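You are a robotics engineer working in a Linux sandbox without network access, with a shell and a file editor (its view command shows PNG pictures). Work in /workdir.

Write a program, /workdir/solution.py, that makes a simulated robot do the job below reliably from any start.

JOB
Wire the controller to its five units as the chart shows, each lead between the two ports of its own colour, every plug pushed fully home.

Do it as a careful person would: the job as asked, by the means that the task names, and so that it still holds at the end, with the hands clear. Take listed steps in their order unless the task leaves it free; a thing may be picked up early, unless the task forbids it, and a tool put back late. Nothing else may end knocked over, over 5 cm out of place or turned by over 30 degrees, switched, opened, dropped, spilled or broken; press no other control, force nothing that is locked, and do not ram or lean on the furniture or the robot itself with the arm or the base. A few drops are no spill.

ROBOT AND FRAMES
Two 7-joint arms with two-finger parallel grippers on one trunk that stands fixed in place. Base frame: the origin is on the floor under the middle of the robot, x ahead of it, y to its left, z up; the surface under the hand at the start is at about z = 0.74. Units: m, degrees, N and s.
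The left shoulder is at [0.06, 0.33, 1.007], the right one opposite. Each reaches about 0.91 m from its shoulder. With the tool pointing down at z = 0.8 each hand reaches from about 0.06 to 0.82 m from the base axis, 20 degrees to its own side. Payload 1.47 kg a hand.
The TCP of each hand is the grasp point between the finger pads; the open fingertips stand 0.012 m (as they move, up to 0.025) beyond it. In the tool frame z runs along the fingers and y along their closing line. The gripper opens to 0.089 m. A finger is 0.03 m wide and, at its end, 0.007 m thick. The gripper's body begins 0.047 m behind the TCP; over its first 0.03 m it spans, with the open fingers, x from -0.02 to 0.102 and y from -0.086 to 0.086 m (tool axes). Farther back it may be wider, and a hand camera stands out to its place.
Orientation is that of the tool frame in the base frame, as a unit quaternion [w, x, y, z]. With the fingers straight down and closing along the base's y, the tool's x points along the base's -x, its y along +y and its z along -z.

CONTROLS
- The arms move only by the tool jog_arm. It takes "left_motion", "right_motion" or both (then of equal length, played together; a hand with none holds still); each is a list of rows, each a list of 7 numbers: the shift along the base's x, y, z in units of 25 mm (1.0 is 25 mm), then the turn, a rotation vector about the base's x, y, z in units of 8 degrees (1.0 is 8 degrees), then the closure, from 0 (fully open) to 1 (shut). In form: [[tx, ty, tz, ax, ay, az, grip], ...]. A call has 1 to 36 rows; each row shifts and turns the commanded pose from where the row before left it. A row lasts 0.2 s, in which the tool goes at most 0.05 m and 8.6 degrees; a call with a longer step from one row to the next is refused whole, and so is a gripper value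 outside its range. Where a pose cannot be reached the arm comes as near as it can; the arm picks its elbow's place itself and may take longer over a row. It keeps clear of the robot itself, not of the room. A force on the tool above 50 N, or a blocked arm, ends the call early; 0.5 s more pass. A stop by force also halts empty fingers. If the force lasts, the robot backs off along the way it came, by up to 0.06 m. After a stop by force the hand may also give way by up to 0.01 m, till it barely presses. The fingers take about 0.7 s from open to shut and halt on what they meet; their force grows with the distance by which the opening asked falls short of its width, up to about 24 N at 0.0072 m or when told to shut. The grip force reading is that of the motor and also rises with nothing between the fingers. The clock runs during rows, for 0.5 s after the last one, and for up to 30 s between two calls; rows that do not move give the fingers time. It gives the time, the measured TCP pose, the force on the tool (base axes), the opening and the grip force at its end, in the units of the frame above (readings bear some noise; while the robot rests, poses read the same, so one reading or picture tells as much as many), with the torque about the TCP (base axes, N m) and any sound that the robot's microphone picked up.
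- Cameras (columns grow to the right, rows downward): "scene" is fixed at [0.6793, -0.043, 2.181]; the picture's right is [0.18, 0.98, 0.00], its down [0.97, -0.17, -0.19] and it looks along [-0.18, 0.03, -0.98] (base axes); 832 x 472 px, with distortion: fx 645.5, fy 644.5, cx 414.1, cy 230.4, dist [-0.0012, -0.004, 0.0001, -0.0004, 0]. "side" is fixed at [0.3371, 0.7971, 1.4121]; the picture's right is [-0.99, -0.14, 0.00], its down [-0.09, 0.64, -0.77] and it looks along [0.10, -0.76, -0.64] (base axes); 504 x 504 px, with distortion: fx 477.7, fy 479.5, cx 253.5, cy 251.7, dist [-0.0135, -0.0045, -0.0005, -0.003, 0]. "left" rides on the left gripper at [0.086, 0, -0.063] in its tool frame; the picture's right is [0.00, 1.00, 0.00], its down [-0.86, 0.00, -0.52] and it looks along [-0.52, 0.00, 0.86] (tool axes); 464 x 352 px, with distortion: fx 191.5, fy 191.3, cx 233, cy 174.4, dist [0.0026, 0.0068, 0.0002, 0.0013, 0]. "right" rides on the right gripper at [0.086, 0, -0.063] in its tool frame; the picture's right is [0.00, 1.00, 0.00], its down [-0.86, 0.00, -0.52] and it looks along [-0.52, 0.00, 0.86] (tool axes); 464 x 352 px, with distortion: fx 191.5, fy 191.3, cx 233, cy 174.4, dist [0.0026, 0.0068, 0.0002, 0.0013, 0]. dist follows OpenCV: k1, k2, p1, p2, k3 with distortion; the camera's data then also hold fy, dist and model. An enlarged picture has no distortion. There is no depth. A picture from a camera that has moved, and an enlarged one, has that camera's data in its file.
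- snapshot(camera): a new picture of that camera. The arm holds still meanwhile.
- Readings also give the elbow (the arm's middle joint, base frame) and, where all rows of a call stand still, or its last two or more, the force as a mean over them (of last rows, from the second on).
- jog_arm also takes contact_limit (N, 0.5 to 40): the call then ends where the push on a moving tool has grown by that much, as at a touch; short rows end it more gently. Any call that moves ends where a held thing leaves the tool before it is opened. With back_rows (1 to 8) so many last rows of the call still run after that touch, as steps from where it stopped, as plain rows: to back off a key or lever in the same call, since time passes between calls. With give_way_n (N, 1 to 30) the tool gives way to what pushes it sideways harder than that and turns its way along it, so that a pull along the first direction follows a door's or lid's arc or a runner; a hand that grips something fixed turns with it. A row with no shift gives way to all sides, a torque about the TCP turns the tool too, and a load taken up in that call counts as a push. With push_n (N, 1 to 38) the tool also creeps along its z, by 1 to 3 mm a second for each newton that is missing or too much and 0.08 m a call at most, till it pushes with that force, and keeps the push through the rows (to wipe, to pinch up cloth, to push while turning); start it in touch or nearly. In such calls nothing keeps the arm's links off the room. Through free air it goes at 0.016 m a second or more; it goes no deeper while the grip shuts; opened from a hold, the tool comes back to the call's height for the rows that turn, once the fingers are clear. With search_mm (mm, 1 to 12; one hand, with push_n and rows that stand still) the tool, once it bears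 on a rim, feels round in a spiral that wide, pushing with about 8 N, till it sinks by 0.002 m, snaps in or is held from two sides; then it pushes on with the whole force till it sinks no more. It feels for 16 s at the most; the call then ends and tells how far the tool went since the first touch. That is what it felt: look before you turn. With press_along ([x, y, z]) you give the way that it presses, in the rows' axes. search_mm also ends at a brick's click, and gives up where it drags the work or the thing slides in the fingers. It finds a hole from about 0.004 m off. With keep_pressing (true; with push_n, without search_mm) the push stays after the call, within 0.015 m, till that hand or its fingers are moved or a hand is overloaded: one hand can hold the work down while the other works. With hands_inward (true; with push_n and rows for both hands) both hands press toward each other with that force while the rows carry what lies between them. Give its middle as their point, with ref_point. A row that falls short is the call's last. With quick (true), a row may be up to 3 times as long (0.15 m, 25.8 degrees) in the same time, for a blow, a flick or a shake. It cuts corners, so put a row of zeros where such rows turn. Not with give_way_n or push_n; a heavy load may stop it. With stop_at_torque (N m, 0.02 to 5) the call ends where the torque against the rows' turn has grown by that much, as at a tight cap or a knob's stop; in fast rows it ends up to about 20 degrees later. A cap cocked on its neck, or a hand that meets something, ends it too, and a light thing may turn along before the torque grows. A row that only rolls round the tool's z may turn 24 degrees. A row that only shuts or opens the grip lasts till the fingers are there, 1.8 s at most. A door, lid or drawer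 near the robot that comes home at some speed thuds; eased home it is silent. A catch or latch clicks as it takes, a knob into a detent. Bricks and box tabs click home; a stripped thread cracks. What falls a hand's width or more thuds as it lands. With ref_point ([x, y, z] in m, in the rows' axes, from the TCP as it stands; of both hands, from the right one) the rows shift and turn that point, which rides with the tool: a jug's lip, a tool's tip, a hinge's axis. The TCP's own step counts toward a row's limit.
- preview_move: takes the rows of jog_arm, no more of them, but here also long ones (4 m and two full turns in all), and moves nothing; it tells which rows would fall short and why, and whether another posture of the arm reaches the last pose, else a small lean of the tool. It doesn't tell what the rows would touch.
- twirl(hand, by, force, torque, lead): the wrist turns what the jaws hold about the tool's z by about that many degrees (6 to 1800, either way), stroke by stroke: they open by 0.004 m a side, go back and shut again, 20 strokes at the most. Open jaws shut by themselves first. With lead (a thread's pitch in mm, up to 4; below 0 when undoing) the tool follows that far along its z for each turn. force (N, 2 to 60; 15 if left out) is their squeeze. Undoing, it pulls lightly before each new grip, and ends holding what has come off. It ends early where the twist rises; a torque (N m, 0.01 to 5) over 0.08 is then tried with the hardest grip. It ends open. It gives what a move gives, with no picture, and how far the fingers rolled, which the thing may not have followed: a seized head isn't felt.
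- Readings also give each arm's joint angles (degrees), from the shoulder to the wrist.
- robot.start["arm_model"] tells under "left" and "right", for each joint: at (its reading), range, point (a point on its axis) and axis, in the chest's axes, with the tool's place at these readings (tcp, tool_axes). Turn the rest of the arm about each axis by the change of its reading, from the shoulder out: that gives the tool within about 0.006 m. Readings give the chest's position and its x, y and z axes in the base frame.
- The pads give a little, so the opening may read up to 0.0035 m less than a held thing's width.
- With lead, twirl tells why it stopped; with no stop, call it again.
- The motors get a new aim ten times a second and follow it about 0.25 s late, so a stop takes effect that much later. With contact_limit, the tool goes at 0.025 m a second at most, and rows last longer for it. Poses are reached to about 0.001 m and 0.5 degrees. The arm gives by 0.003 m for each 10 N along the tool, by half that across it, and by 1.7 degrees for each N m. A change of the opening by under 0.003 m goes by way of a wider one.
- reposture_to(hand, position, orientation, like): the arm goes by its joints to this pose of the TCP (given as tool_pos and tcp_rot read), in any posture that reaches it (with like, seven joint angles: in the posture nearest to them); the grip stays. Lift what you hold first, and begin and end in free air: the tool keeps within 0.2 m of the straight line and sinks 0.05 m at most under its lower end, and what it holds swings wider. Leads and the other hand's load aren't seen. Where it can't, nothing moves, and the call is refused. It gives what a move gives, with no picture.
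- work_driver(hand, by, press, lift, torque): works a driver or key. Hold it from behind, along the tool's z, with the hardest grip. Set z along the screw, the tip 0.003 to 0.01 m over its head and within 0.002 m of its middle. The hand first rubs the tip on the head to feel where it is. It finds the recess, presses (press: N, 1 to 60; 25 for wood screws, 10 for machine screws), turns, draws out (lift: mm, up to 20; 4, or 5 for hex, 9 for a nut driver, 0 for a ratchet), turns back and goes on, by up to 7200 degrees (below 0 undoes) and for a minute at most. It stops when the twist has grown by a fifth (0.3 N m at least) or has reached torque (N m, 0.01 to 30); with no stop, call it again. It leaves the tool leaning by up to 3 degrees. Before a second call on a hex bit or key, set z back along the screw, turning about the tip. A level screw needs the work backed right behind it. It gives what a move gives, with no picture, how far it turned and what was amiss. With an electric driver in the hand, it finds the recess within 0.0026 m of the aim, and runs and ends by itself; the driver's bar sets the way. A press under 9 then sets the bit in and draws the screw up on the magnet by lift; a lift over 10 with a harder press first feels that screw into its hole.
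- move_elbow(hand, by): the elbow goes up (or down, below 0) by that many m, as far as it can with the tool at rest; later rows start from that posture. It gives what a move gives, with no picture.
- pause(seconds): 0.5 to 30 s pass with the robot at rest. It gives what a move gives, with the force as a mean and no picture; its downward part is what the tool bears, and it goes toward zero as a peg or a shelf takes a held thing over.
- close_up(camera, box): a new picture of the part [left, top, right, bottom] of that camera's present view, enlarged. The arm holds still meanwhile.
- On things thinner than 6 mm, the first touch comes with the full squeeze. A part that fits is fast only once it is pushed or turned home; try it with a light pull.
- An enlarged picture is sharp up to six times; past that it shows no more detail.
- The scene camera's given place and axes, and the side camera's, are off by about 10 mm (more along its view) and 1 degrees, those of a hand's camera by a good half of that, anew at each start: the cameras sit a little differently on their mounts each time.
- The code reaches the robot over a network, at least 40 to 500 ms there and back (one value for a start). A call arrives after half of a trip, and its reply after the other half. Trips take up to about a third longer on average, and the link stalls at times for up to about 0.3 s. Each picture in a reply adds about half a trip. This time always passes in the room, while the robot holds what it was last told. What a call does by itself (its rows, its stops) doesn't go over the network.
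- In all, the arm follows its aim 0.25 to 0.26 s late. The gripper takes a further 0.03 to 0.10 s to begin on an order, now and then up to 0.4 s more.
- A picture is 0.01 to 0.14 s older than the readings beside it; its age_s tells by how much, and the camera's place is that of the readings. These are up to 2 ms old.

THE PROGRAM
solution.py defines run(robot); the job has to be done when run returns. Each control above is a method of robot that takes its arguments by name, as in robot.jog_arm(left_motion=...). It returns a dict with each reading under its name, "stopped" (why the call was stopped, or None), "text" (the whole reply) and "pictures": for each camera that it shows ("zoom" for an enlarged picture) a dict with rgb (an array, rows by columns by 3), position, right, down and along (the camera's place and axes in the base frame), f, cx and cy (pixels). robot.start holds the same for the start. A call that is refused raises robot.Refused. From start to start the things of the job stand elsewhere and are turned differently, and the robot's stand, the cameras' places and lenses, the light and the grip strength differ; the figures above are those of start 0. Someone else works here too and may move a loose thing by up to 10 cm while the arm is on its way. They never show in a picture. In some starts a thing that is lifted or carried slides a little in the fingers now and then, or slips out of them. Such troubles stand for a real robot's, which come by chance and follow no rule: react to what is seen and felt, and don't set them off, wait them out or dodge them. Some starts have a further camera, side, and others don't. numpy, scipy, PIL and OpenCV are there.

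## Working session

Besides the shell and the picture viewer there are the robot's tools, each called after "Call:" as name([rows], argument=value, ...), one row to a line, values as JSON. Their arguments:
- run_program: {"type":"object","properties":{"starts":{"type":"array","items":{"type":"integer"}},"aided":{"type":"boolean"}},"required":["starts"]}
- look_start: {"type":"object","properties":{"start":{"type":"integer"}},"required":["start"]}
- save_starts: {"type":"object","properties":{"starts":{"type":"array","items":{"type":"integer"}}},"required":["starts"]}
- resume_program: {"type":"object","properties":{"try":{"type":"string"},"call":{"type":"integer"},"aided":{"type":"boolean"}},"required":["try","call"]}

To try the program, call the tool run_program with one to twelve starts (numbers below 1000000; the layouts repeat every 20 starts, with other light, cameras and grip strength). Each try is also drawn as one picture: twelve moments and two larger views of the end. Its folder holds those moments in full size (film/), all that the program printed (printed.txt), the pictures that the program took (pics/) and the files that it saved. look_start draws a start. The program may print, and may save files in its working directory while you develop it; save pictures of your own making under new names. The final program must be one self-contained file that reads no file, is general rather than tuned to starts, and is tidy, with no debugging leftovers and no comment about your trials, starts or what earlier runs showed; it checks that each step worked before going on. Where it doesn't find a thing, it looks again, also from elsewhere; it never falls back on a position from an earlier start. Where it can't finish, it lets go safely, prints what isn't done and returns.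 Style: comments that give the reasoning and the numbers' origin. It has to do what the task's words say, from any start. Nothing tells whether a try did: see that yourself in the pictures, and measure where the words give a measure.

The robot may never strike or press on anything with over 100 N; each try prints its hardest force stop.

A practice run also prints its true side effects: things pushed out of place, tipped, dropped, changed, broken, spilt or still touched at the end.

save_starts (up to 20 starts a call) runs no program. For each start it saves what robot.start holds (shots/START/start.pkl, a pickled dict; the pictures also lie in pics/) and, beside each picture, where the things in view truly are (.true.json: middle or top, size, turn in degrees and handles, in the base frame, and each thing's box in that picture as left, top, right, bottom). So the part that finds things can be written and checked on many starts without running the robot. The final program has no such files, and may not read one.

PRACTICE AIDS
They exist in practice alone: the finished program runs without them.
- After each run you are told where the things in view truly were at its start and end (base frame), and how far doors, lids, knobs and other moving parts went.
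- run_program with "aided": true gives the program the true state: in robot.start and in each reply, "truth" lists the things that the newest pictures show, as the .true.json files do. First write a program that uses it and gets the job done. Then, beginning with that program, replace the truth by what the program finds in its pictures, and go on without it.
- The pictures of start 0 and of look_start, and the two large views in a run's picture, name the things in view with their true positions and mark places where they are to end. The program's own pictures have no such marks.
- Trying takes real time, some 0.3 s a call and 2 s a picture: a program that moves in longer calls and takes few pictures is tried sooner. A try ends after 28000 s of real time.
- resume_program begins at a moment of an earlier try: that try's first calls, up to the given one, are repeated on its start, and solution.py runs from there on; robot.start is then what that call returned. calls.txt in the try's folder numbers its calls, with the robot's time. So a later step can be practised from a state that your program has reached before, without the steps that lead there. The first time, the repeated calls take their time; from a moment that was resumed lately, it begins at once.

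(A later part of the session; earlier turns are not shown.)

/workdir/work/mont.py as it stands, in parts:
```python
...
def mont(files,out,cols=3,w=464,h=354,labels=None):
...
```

View /workdir/work/m.png

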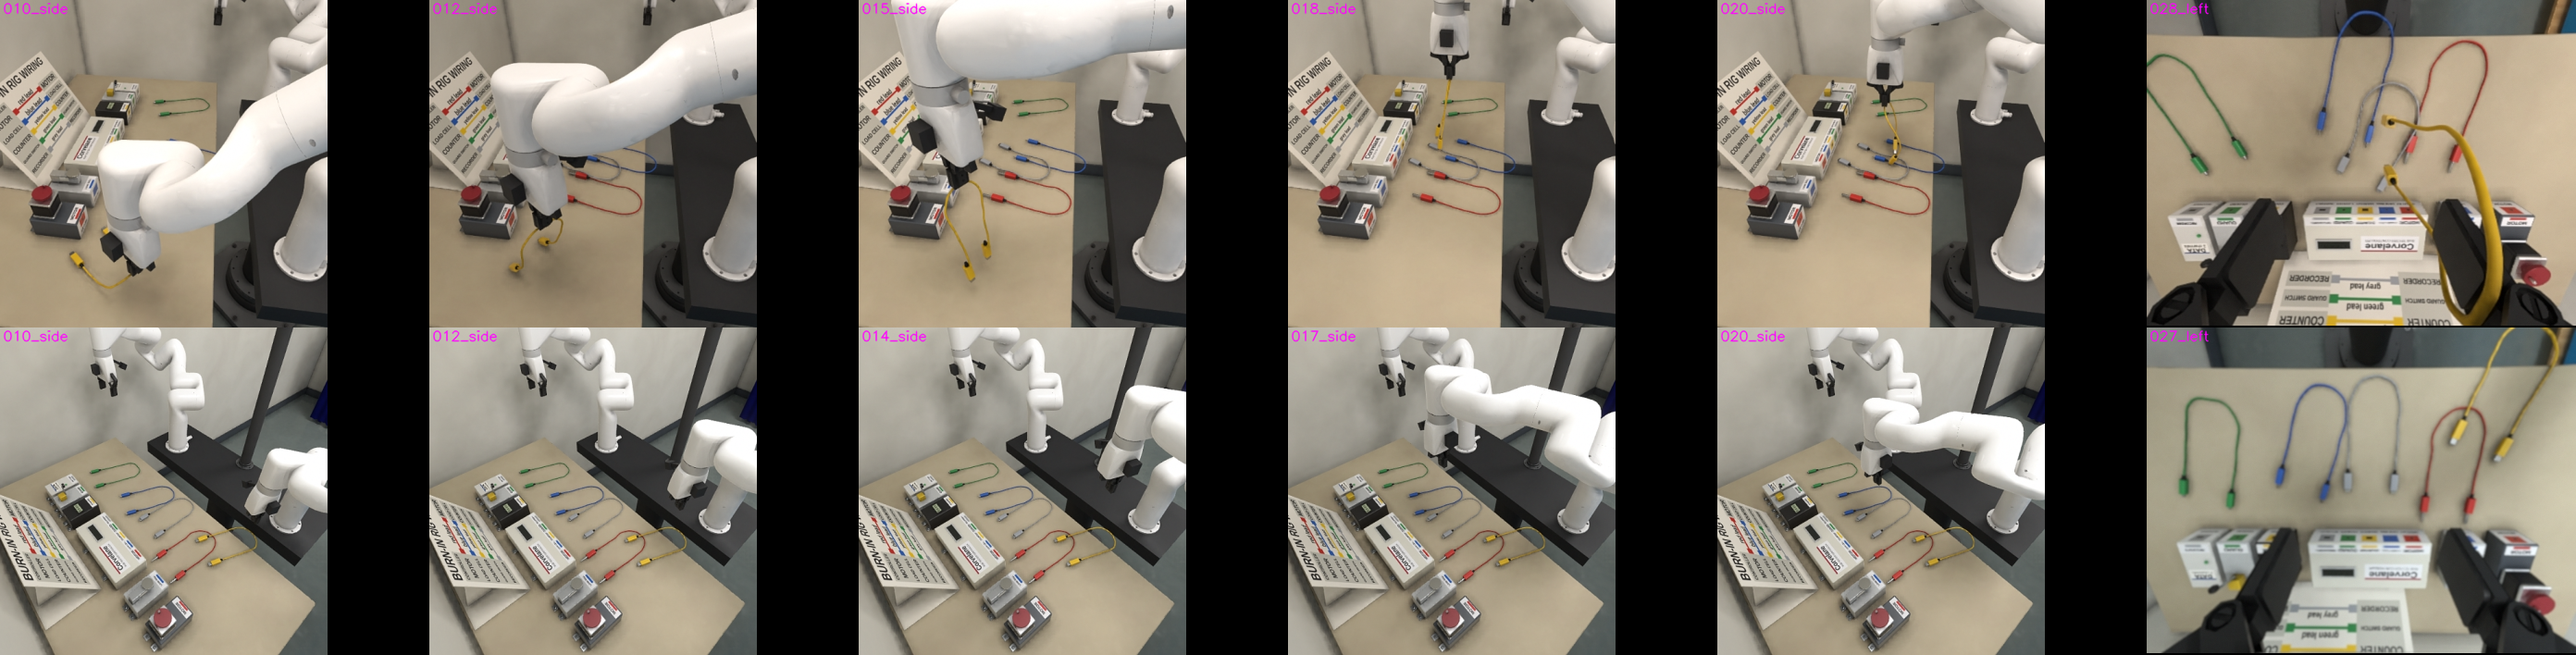

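```bash
cd /workdir && ls && ls work runs && cat work/base.py
```

```text
pics
runs
shots
solution.py
start0
work
runs:
002_start1
003_start0
004_start0
005_start0
006_start0
007_start0
007_start14
007_start2
007_start9
008_start12
008_start18
008_start19
008_start2
009_start0
009_start2

work:
ba1.py
base.py
col.py
e1.py
e2.py
e3.py
e4.py
e5.py
e6.py
e7.py
m.png
mont.py
rect.py
scenes0.png
scenes1.png
scenes2.png
scenes3.png
scenes4.png
import math, pickle, time
import numpy as np, cv2
from scipy.spatial.transform import Rotation as Rot
np.set_printoptions(suppress=True,precision=4,linewidth=170)
def rot_of(q):
    return Rot.from_quat([q[1], q[2], q[3], q[0]]).as_matrix()
DOWN = np.diag([-1.0, 1.0, -1.0])
def tool_rot(yaw=0.0, pitch=0.0, roll=0.0):
    return Rot.from_euler('ZYX', [yaw, -pitch, roll], degrees=True).as_matrix() @ DOWN
def hd(yaw): return np.array([math.cos(math.radians(yaw)),math.sin(math.radians(yaw)),0])
class Bot:
    def __init__(s, robot):
        s.r = robot; s.last = robot.start; s.log=[]
        s.grip = {h:(0.0 if robot.start[h+'_gripper_force']<5 else 1.0) for h in ('left','right')}
    def pose(s,h):
        return np.array(s.last[h+'_tool_pos']), rot_of(s.last[h+'_tcp_rot'])
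    def call(s,name,**kw):
        r = getattr(s.r,name)(**kw)
        if 'left_tool_pos' in r: s.last=r
        return r
    def show(s,h,tag=''):
        r=s.last
        extra=[l for l in r['text'].split('\n') if not any(l.startswith(k) for k in ('t:','left','right','chest'))]
        print(tag,h,r[h+'_tool_pos'],'F',r[h+'_ft_force'],'M',r[h+'_moment'],'w',r[h+'_width'],r[h+'_gripper_force'],'t',r['t'],extra)
    def move(s,h,p,R=None,grip=None,step=0.04,hold=0,tag='move',**kw):
        p0,R0=s.pose(h)
        if R is None: R=R0
        if grip is not None: s.grip[h]=grip
        d = np.array(p)-p0; w = Rot.from_matrix(R@R0.T).as_rotvec(degrees=True)
        n = max(1,math.ceil(np.linalg.norm(d)/step),math.ceil(np.linalg.norm(w)/7.5))
        rows=[[*map(float,d/n/0.025),*map(float,w/n/8),float(s.grip[h])]]*n+[[0,0,0,0,0,0,s.grip[h]]]*hold
        for i in range(0,len(rows),36):
            r=s.call('jog_arm',**{h+'_motion':rows[i:i+36]},**kw)
        pm,Rm=s.pose(h)
        s.show(h,f'{tag} err {np.round((pm-p)*1e3,1)} {np.round(Rot.from_matrix(Rm@R.T).as_rotvec(degrees=True),1)}')
        return r
    def shift(s,h,d,n=1,hold=0,grip=None,tag='shift',**kw):
        if grip is not None: s.grip[h]=grip
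        rows=[[*map(float,np.array(d)/n/0.025),0,0,0,float(s.grip[h])]]*n+[[0,0,0,0,0,0,s.grip[h]]]*hold
        r=s.call('jog_arm',**{h+'_motion':rows},**kw); s.show(h,tag); return r
    def snap(s,cam,box=None,tag=''):
        r = s.call('snapshot',camera=cam) if box is None else s.call('close_up',camera=cam,box=[int(b) for b in box])
        s.log.append(dict(r,cam=cam,box=box,tag=tag,state=s.last))
        return list(r['pictures'].values())[0]
    def save(s,name='log.pkl'):
        pickle.dump(s.log,open(name,'wb'))
PLUG={'red':(16,16,30),'blue':(13,13,14),'yellow':(16,14,13),'green':(13,13,9.5),'grey':(17,12,9)}
def true_plugs(truth,col):
    out=[]
    for t in truth:
        if t['name']==col+' plug':
            yaw=t['yaw']+90
            out.append((np.array(t['centre'])-hd(yaw)*(PLUG[col][2]-10)/2e3,yaw))
    return out
def pick(b,h,col,c,yaw):
    R=tool_rot(yaw); g=c-hd(yaw)*0.003
    b.move(h,[g[0],g[1],0.90],R,grip=0.68)
    b.move(h,[g[0],g[1],0.79],R)
    b.snap(h,[172,190,292,300],'pre')
    b.move(h,[g[0],g[1],0.7675],R,step=0.015)
    b.shift(h,[0,0,0],grip=1.0,tag='close')
    b.snap(h,[172,190,292,300],'grasped')
    b.shift(h,[0,0,0.06],n=4,tag='lift')
    b.snap(h,[172,190,292,300],'lifted')
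```

View /workdir/start0/pics/000_scene.png

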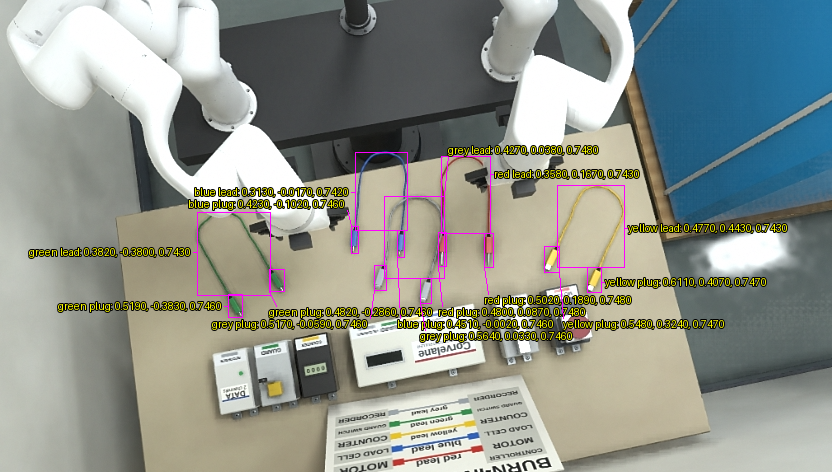

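```bash
cd /workdir && ls shots/0 shots/0/pics && python3 -c "
import json
t=json.load(open('shots/0/pics/000_scene.true.json'))
print(type(t))
for x in (t if isinstance(t,list) else t['things']): print(x)
" | cut -c1-420; cat work/mont.py; cat work/ba1.py; cat work/rect.py
```

```text
shots/0:
pics
start.pkl

shots/0/pics:
000_left.json
000_left.png
000_left.true.json
000_right.json
000_right.png
000_right.true.json
000_scene.json
000_scene.png
000_scene.true.json
000_side.json
000_side.png
000_side.true.json
<class 'dict'>
{'name': 'red lead', 'centre': [0.358, 0.167, 0.743], 'corners': [[0.291, 0.141, 0.742], [0.445, 0.095, 0.748], [0.467, 0.196, 0.748], [0.299, 0.214, 0.742]], 'top_z': 0.748, 'box': [441, 156, 490, 233]}
{'name': 'red plug', 'centre': [0.502, 0.189, 0.748], 'size': [0.016, 0.016, 0.076], 'yaw': -102.0, 'tilt': 90, 'foot_top_z': [0.74, 0.756], 'box': [484, 233, 493, 267]}
{'name': 'red plug', 'centre': [0.48, 0.087, 0.748], 'size': [0.016, 0.016, 0.076], 'yaw': -102.0, 'tilt': 90, 'foot_top_z': [0.74, 0.756], 'box': [438, 232, 446, 266]}
{'name': 'blue lead', 'centre': [0.313, -0.017, 0.742], 'corners': [[0.24, -0.031, 0.741], [0.396, -0.094, 0.746], [0.424, 0.006, 0.746], [0.256, 0.035, 0.742]], 'top_z': 0.746, 'box': [355, 152, 407, 230]}
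{'name': 'blue plug', 'centre': [0.451, -0.002, 0.746], 'size': [0.013, 0.013, 0.06], 'yaw': -106.0, 'tilt': 90, 'foot_top_z': [0.74, 0.753], 'box': [397, 230, 404, 257]}
{'name': 'blue plug', 'centre': [0.423, -0.102, 0.746], 'size': [0.013, 0.013, 0.06], 'yaw': -106.0, 'tilt': 90, 'foot_top_z': [0.74, 0.753], 'box': [351, 226, 358, 253]}
{'name': 'yellow lead', 'centre': [0.477, 0.443, 0.743], 'corners': [[0.404, 0.447, 0.742], [0.526, 0.34, 0.747], [0.589, 0.423, 0.747], [0.453, 0.51, 0.742]], 'top_z': 0.747, 'box': [557, 185, 624, 267]}
{'name': 'yellow plug', 'centre': [0.611, 0.407, 0.747], 'size': [0.016, 0.014, 0.059], 'yaw': -127.0, 'tilt': 90, 'foot_top_z': [0.74, 0.754], 'box': [587, 267, 601, 292]}
{'name': 'yellow plug', 'centre': [0.548, 0.324, 0.747], 'size': [0.016, 0.014, 0.059], 'yaw': -127.0, 'tilt': 90, 'foot_top_z': [0.74, 0.754], 'box': [544, 246, 559, 272]}
{'name': 'green lead', 'centre': [0.382, -0.38, 0.743], 'corners': [[0.307, -0.372, 0.742], [0.335, -0.439, 0.742], [0.495, -0.392, 0.746], [0.458, -0.295, 0.746]], 'top_z': 0.746, 'box': [197, 212, 270, 295]}
{'name': 'green plug', 'centre': [0.482, -0.286, 0.746], 'size': [0.013, 0.013, 0.056], 'yaw': -69.0, 'tilt': 90, 'foot_top_z': [0.74, 0.753], 'box': [269, 269, 284, 291]}
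{'name': 'green plug', 'centre': [0.519, -0.383, 0.746], 'size': [0.013, 0.013, 0.056], 'yaw': -69.0, 'tilt': 90, 'foot_top_z': [0.74, 0.753], 'box': [228, 294, 242, 317]}
{'name': 'grey lead', 'centre': [0.427, 0.038, 0.748], 'corners': [[0.354, 0.028, 0.746], [0.494, -0.048, 0.746], [0.541, 0.045, 0.746], [0.388, 0.097, 0.749]], 'top_z': 0.758, 'box': [384, 196, 444, 278]}
{'name': 'grey plug', 'centre': [0.564, 0.033, 0.746], 'size': [0.017, 0.012, 0.055], 'yaw': -117.0, 'tilt': 90, 'foot_top_z': [0.74, 0.752], 'box': [420, 278, 431, 303]}
{'name': 'grey plug', 'centre': [0.517, -0.059, 0.746], 'size': [0.017, 0.012, 0.055], 'yaw': -117.0, 'tilt': 90, 'foot_top_z': [0.74, 0.752], 'box': [374, 265, 386, 290]}
import sys, cv2, numpy as np, glob, os
def mont(files,out,cols=3,w=464,h=354,labels=None):
    ims=[]
    for i,f in enumerate(files):
        im=cv2.imread(f) if isinstance(f,str) else f
        s=min(w/im.shape[1],h/im.shape[0])
        im=cv2.resize(im,None,fx=s,fy=s,interpolation=cv2.INTER_AREA if s<1 else cv2.INTER_CUBIC)
        c=np.zeros((h,w,3),np.uint8); c[:im.shape[0],:im.shape[1]]=im[:h,:w]
        lab=labels[i] if labels else (os.path.basename(f)[:-4] if isinstance(f,str) else str(i))
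        cv2.putText(c,lab,(3,14),0,0.5,(255,0,255),1,cv2.LINE_AA)
        ims.append(c)
    while len(ims)%cols: ims.append(np.zeros((h,w,3),np.uint8))
    cv2.imwrite(out,np.vstack([np.hstack(ims[i:i+cols]) for i in range(0,len(ims),cols)]))
if __name__=='__main__':
    mont(sys.argv[3:],sys.argv[1],int(sys.argv[2]))
import pickle, numpy as np, cv2, sys
from scipy.spatial.transform import Rotation as Rot
from scipy.optimize import least_squares
from scipy.ndimage import map_coordinates
sys.path.insert(0,'work')
from base import *
log=pickle.load(open('runs/004_start0/log.pkl','rb'))
def masks(rgb):
    hsv=cv2.cvtColor(rgb,cv2.COLOR_RGB2HSV); h,s,v=[hsv[...,i].astype(int) for i in range(3)]
    return {'red':((h<8)|(h>172))&(s>130),'yellow':(h>15)&(h<30)&(s>150),'green':(h>50)&(h<85)&(s>90),'blue':(h>100)&(h<120)&(s>110)}
def refine(rgb,q):
    img=rgb.astype(float); lines=[]
    c=q.mean(0)
    for i in range(4):
        a,b=q[i],q[(i+1)%4]; d=(b-a)/np.linalg.norm(b-a); n=np.array([d[1],-d[0]])
        if n@(a-c)<0:n=-n
        ts=np.linspace(0.15,0.85,15); ss=np.arange(-3,3.01,0.25)
        P=a+(b-a)*ts[:,None,None]+ss[None,:,None]*n
        V=np.stack([map_coordinates(img[...,k],[P[...,1],P[...,0]],order=1) for k in range(3)],-1)
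        i0=V[:,:3].mean(1,keepdims=True); o0=V[:,-3:].mean(1,keepdims=True)
        w=((V-o0)*(i0-o0)).sum(-1)/((i0-o0)**2).sum(-1)
        off=np.trapezoid(w,ss,axis=1)+ss[0]
        pts=a+(b-a)*ts[:,None]+off[:,None]*n
        m=pts.mean(0); u=np.linalg.svd(pts-m)[2][1]
        lines.append([*u,-u@m])
    out=[]
    for i in range(4):
        x=np.cross(lines[i-1],lines[i]); out.append(x[:2]/x[2])
    return np.array(out)
obs=[]
for k,e in enumerate(log):
    if e['tag']!='cal': continue
    p=e['pictures']['zoom']; rgb=p['rgb']
    for name,m in masks(rgb).items():
        cs,hi=cv2.findContours(m.astype(np.uint8),cv2.RETR_CCOMP,cv2.CHAIN_APPROX_NONE)
        for c,hh in zip(cs,hi[0] if hi is not None else []):
            if hh[3]>=0 or hh[2]<0 or cv2.contourArea(c)<300: continue
            x,y,w,h=cv2.boundingRect(c)
            if x<4 or y<4 or x+w>rgb.shape[1]-4: continue
            q=cv2.approxPolyDP(c,0.03*cv2.arcLength(c,True),True)[:,0].astype(float)
            if len(q)!=4 or cv2.contourArea(c)<0.85*cv2.contourArea(q.astype(np.float32)): continue
            q=refine(rgb,refine(rgb,q))
            # order through the plane x=0.68
            R=np.array([p['right'],p['down'],p['along']]).T
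            d=(R@np.c_[(q-[p['cx'],p['cy']])/p['f'],np.ones(4)].T).T
            W=p['position']+d*((0.61-p['position'][0])/d[:,0])[:,None]
            if "-v" in sys.argv: print(k,name,W.mean(0))
            if abs(W[:,2].mean()-0.79)>0.05: continue
            cc=W.mean(0); o=np.argsort(np.arctan2(W[:,2]-cc[2],W[:,1]-cc[1]))
            obs.append((k,e['cam'],name,q[o],p,W[o]))
print(len(obs))
names=['red','blue','yellow','green']
def res(x,hands,free=False):
    out=[]
    for k,h,name,q,p,W in obs:
        if h not in hands: continue
        i=hands.index(h); he=x[i*6:i*6+6]
        R=np.array([p['right'],p['down'],p['along']]).T
        Rc=R@Rot.from_rotvec(he[3:]).as_matrix(); pc=p['position']+R@he[:3]
        P=x[len(hands)*6:].reshape(4,4,3)[names.index(name)]
        c=(P-pc)@Rc
        out.append((c[:,:2]/c[:,2:]*p['f']+[p['cx'],p['cy']]-q).ravel())
    return np.concatenate(out)
P0=np.array([np.mean([o[5] for o in obs if o[2]==n],0) for n in names])
np.set_printoptions(suppress=True,precision=2,linewidth=150)
for hands in (['left'],['right'],['left','right']):
    s=least_squares(res,np.r_[np.zeros(6*len(hands)),P0.ravel()],args=(hands,),x_scale=1e-3)
    print(hands,'rms px',np.sqrt(np.mean(s.fun**2)))
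    for i in range(len(hands)): print(' he mm',s.x[i*6:i*6+3]*1e3,'deg',np.degrees(s.x[i*6+3:i*6+6]))
    P=s.x[len(hands)*6:].reshape(4,4,3)*1e3
    for n,Q in zip(names,P): print(' ',n,Q.mean(0),np.linalg.norm(Q-np.roll(Q,1,0),axis=1))
    r=s.fun.reshape(-1,4,2); ks=np.array([o[0] for o in obs if o[1] in hands])
    if len(hands)==1:
      for k in np.unique(ks): print('   view',k,r[ks==k].reshape(-1,2).mean(0),r[ks==k].reshape(-1,2).std(0))
for e in log[:4]:
    p=e['pictures']['zoom']; h=e['cam']; R=rot_of(e[h+'_tcp_rot'])
    print((p['position']-e[h+'_tool_pos'])@R*1e3, np.array([p['right'],p['down'],p['along']])@R*1e3)
import pickle, numpy as np, cv2, sys
from scipy.spatial.transform import Rotation as Rot
HE={'left':([2.3,2.15,7.8],[-0.61,-0.07,-0.33]),'right':([-1.0,0.1,4.2],[-0.33,-0.52,-0.52])}
def cam(p,h):
    R=np.array([p['right'],p['down'],p['along']]).T
    return p['position']+R@np.array(HE[h][0])*1e-3, R@Rot.from_rotvec(HE[h][1],degrees=True).as_matrix()
def proj(p,h,P):
    pc,Rc=cam(p,h); c=(P-pc)@Rc
    return c[...,:2]/c[...,2:]*p['f']+[p['cx'],p['cy']]
def rect(p,h,o,ex,ey,xs,ys):
    P=np.array(o)+xs[None,:,None]*np.array(ex)+ys[:,None,None]*np.array(ey)
    uv=proj(p,h,P).astype(np.float32)
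    return cv2.remap(p['rgb'],uv[...,0],uv[...,1],cv2.INTER_CUBIC)[...,::-1].copy()
if __name__=='__main__':
    log=pickle.load(open('runs/005_start0/log.pkl','rb'))
    rows=[]
    for k,x,y,yaw,H in [(0,0.548,0.324,-37,14),(4,0.502,0.189,-12,16),(7,0.517,-0.059,-27,12),(10,0.451,-0.002,-16,13),(12,0.482,-0.286,21,13)]:
        e=log[k]; p=e['pictures']['zoom']; a=np.radians(yaw); row=[]
        for z in (H,H/2):
            im=rect(p,e['cam'],[x,y,0.74+z/1e3],[np.cos(a),np.sin(a),0],[np.sin(a),-np.cos(a),0],np.arange(-45,45,0.1)*1e-3,np.arange(-12,12,0.1)*1e-3)
            for t in range(0,900,10): cv2.line(im,(t,0),(t,12 if (t-450)%50==0 else 5),(255,255,255),1)
            for t in range(-40,41,10): cv2.putText(im,str(t),(440+t*10,26),0,0.4,(255,255,255),1)
            for t in range(0,240,10): cv2.line(im,(0,t),(12 if (t-120)%50==0 else 5,t),(255,255,255),1)
            row.append(im)
        rows.append(np.hstack(row))
    cv2.imwrite('work/m.png',np.vstack(rows))
```

View /workdir/work/scenes0.png

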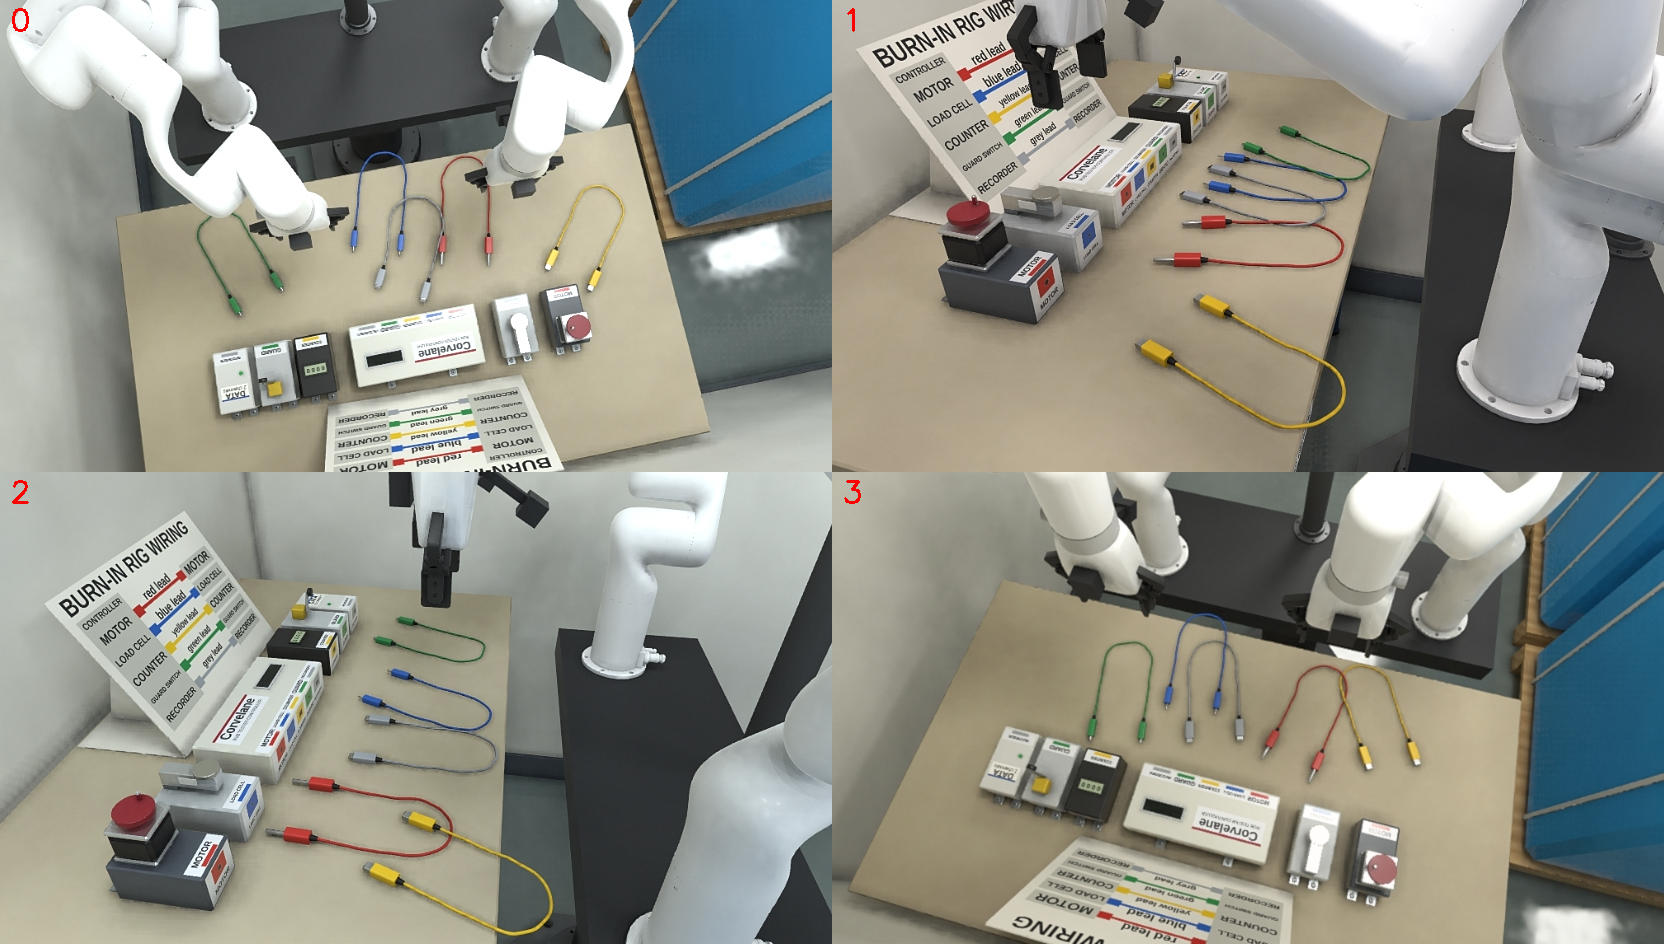

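```bash
cd /workdir && cat work/e6.py; python3 - <<'E'
import pickle,sys,json,glob,numpy as np
sys.path.insert(0,'work')
from mont import mont
ims=[];labs=[]
for s in (2,18):
    L=pickle.load(open(f'runs/008_start{s}/log.pkl','rb'))
    for e in L:
        p=list(e['pictures'].values())[0]
        print(s,e['cam'],e['tag'],e['box'],np.round(p['position'],3),round(p['f'],1),p['rgb'].shape)
        ims.append(p['rgb'][...,::-1].copy());labs.append(f"{s} {e['tag']}")
print({k:v for k,v in p.items() if k!='rgb'})
mont(ims[:12],'work/m.png',4,labels=labs)
for s in range(20):
    t=json.load(open(f'shots/{s}/pics/000_scene.true.json'))['things']
    print(s,min(x['foot_top_z'][0] for x in t if 'foot_top_z' in x),end='; ')
E
```

```text
def run(robot):
    b=Bot(robot); b.show=lambda *a:None
    for h,o,s in (('left','right',1),('right','left',-1)):
        b.move(o,[0.32,-s*0.48,1.05],tool_rot())
        b.move(h,[0.42,s*0.05,0.98],tool_rot(0,20),grip=0)
        b.snap(h,None,'far'); b.snap(h,[116,60,348,236],'far2')
        for y in (0.12,0.36):
            b.move(h,[0.50,s*y,1.03],tool_rot(0,-13))
            b.snap(h,None,'top'); b.snap(h,[126,0,338,160],'top2');b.snap(h,[126,80,338,240],'top2')
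        r=b.call('preview_move',**{h+'_motion':[[0,-s*10,-8,0,0,0,0],[0,-s*12,0,0,0,0,0],[0,-s*4,0,0,0,0,0]]})
        b.log.append(r)
        r=b.call('preview_move',**{h+'_motion':[[0,0,-8,0,0,0,0]]})
        b.log.append(r)
    b.save()
2 left far None [0.319 0.049 1.009] 191.5 (352, 464, 3)
2 left far2 [116, 60, 348, 236] [0.319 0.049 1.008] 383.8 (354, 464, 3)
2 left top None [0.428 0.118 1.11 ] 191.5 (352, 464, 3)
2 left top2 [126, 0, 338, 160] [0.428 0.117 1.11 ] 419.7 (354, 464, 3)
2 left top2 [126, 80, 338, 240] [0.428 0.117 1.11 ] 419.7 (354, 464, 3)
2 left top None [0.433 0.361 1.112] 191.5 (352, 464, 3)
2 left top2 [126, 0, 338, 160] [0.433 0.361 1.112] 419.7 (354, 464, 3)
2 left top2 [126, 80, 338, 240] [0.433 0.361 1.112] 419.7 (354, 464, 3)Traceback (most recent call last):
  File "<stdin>", line 8, in <module>
IndexError: list index out of range
```

View /workdir/work/m.png

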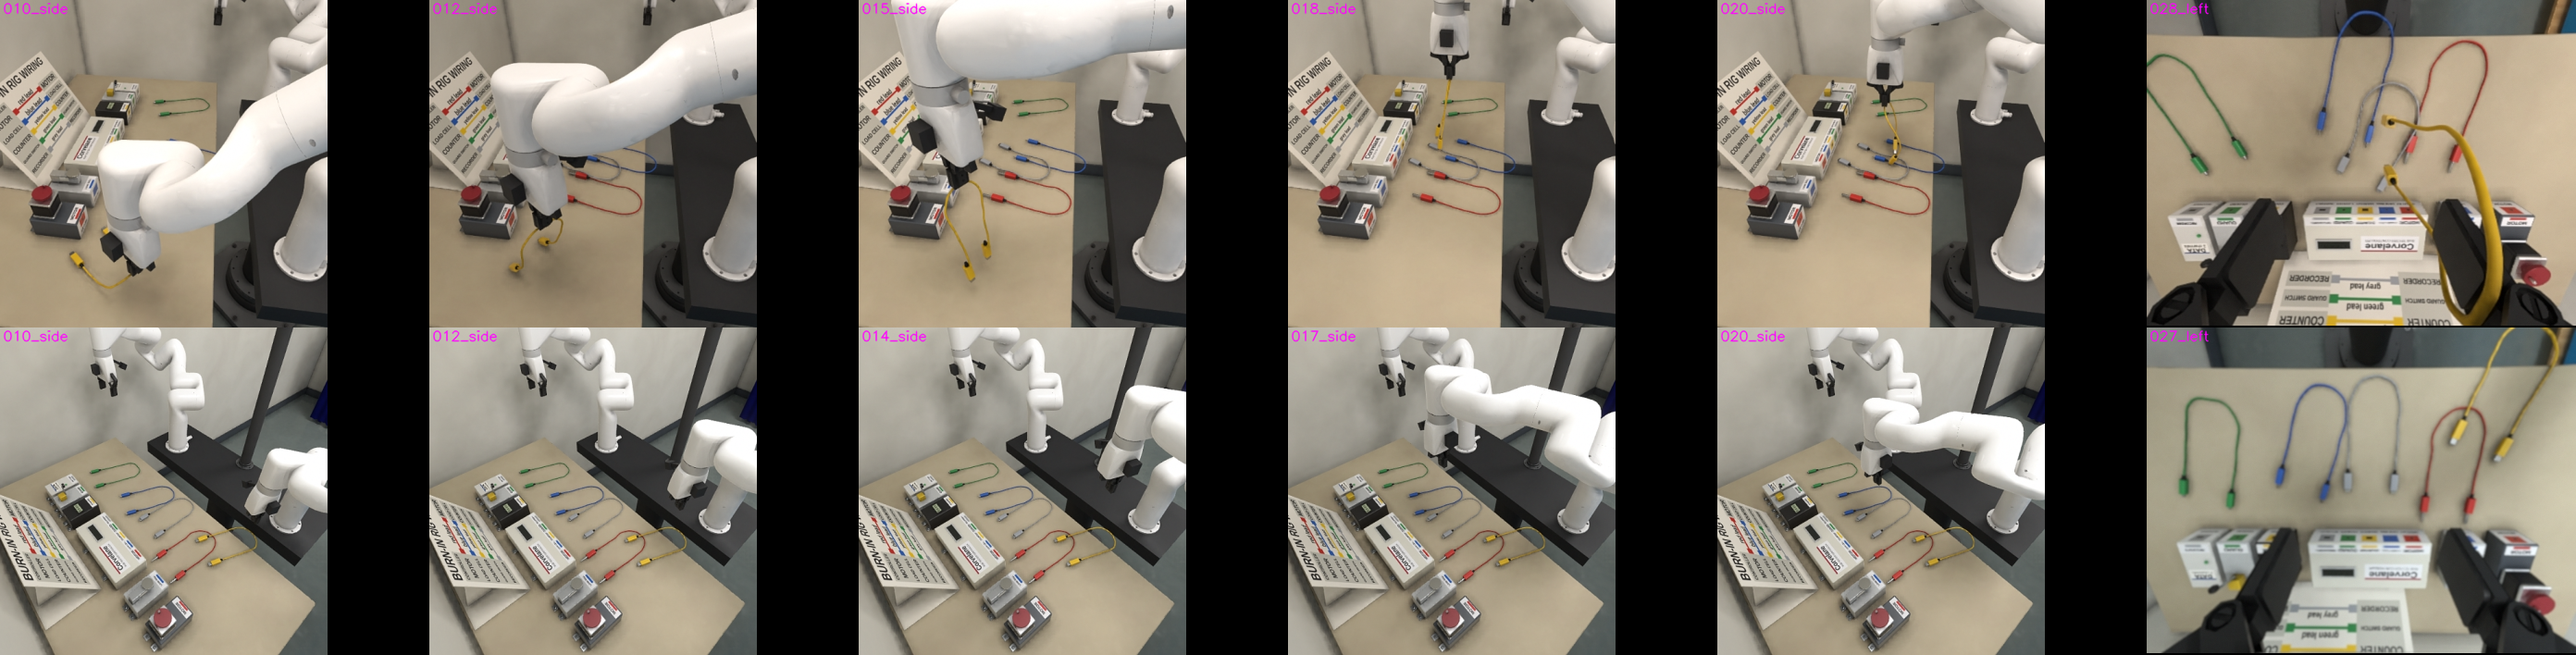

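```bash
cd /workdir && python3 - <<'E'
import pickle,sys,json,glob,numpy as np
sys.path.insert(0,'work')
from mont import mont
ims=[];labs=[]
for s in (2,18,19):
    L=pickle.load(open(f'runs/008_start{s}/log.pkl','rb'))
    for e in L:
        if not e.get('pictures') or e['tag'] not in('far','far2'): continue
        p=list(e['pictures'].values())[0]
        ims.append(p['rgb'][...,::-1].copy());labs.append(f"{s} {e['tag']}")
print({k:v for k,v in p.items() if k!='rgb'})
print(L[0]['pictures']['left'].keys(), {k:v for k,v in L[0]['pictures']['left'].items() if k!='rgb'})
mont(ims[:12],'work/m.png',4,labels=labs)
for s in range(20):
    t=json.load(open(f'shots/{s}/pics/000_scene.true.json'))['things']
    print(s,min(x['foot_top_z'][0] for x in t if 'foot_top_z' in x),end='; ')
E
```

```text
{'position': array([ 0.3182, -0.0493,  1.0094]), 'right': array([-0.0012,  1.    , -0.0029]), 'down': array([0.6289, 0.003 , 0.7774]), 'along': array([ 0.7775, -0.0009, -0.6289]), 'f': 383.8, 'cx': 234.4, 'cy': 230.0, 'age_s': 0.027}
dict_keys(['position', 'right', 'down', 'along', 'f', 'cx', 'cy', 'fy', 'dist', 'model', 'age_s', 'rgb']) {'position': array([0.317 , 0.0494, 1.0096]), 'right': array([-0.0025,  1.    ,  0.0021]), 'down': array([ 6.273e-01, -1.000e-04,  7.788e-01]), 'along': array([ 0.7788,  0.0032, -0.6273]), 'f': 191.5, 'cx': 233.0, 'cy': 174.4, 'fy': 191.3, 'dist': array([0.0026, 0.0068, 0.0002, 0.0013, 0.    ]), 'model': 'radial', 'age_s': 0.026}
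0 0.74; 1 0.74; 2 0.74; 3 0.74; 4 0.74; 5 0.739; 6 0.74; 7 0.74; 8 0.74; 9 0.739; 10 0.74; 11 0.74; 12 0.74; 13 0.74; 14 0.74; 15 0.74; 16 0.74; 17 0.74; 18 0.74; 19 0.74; 
```

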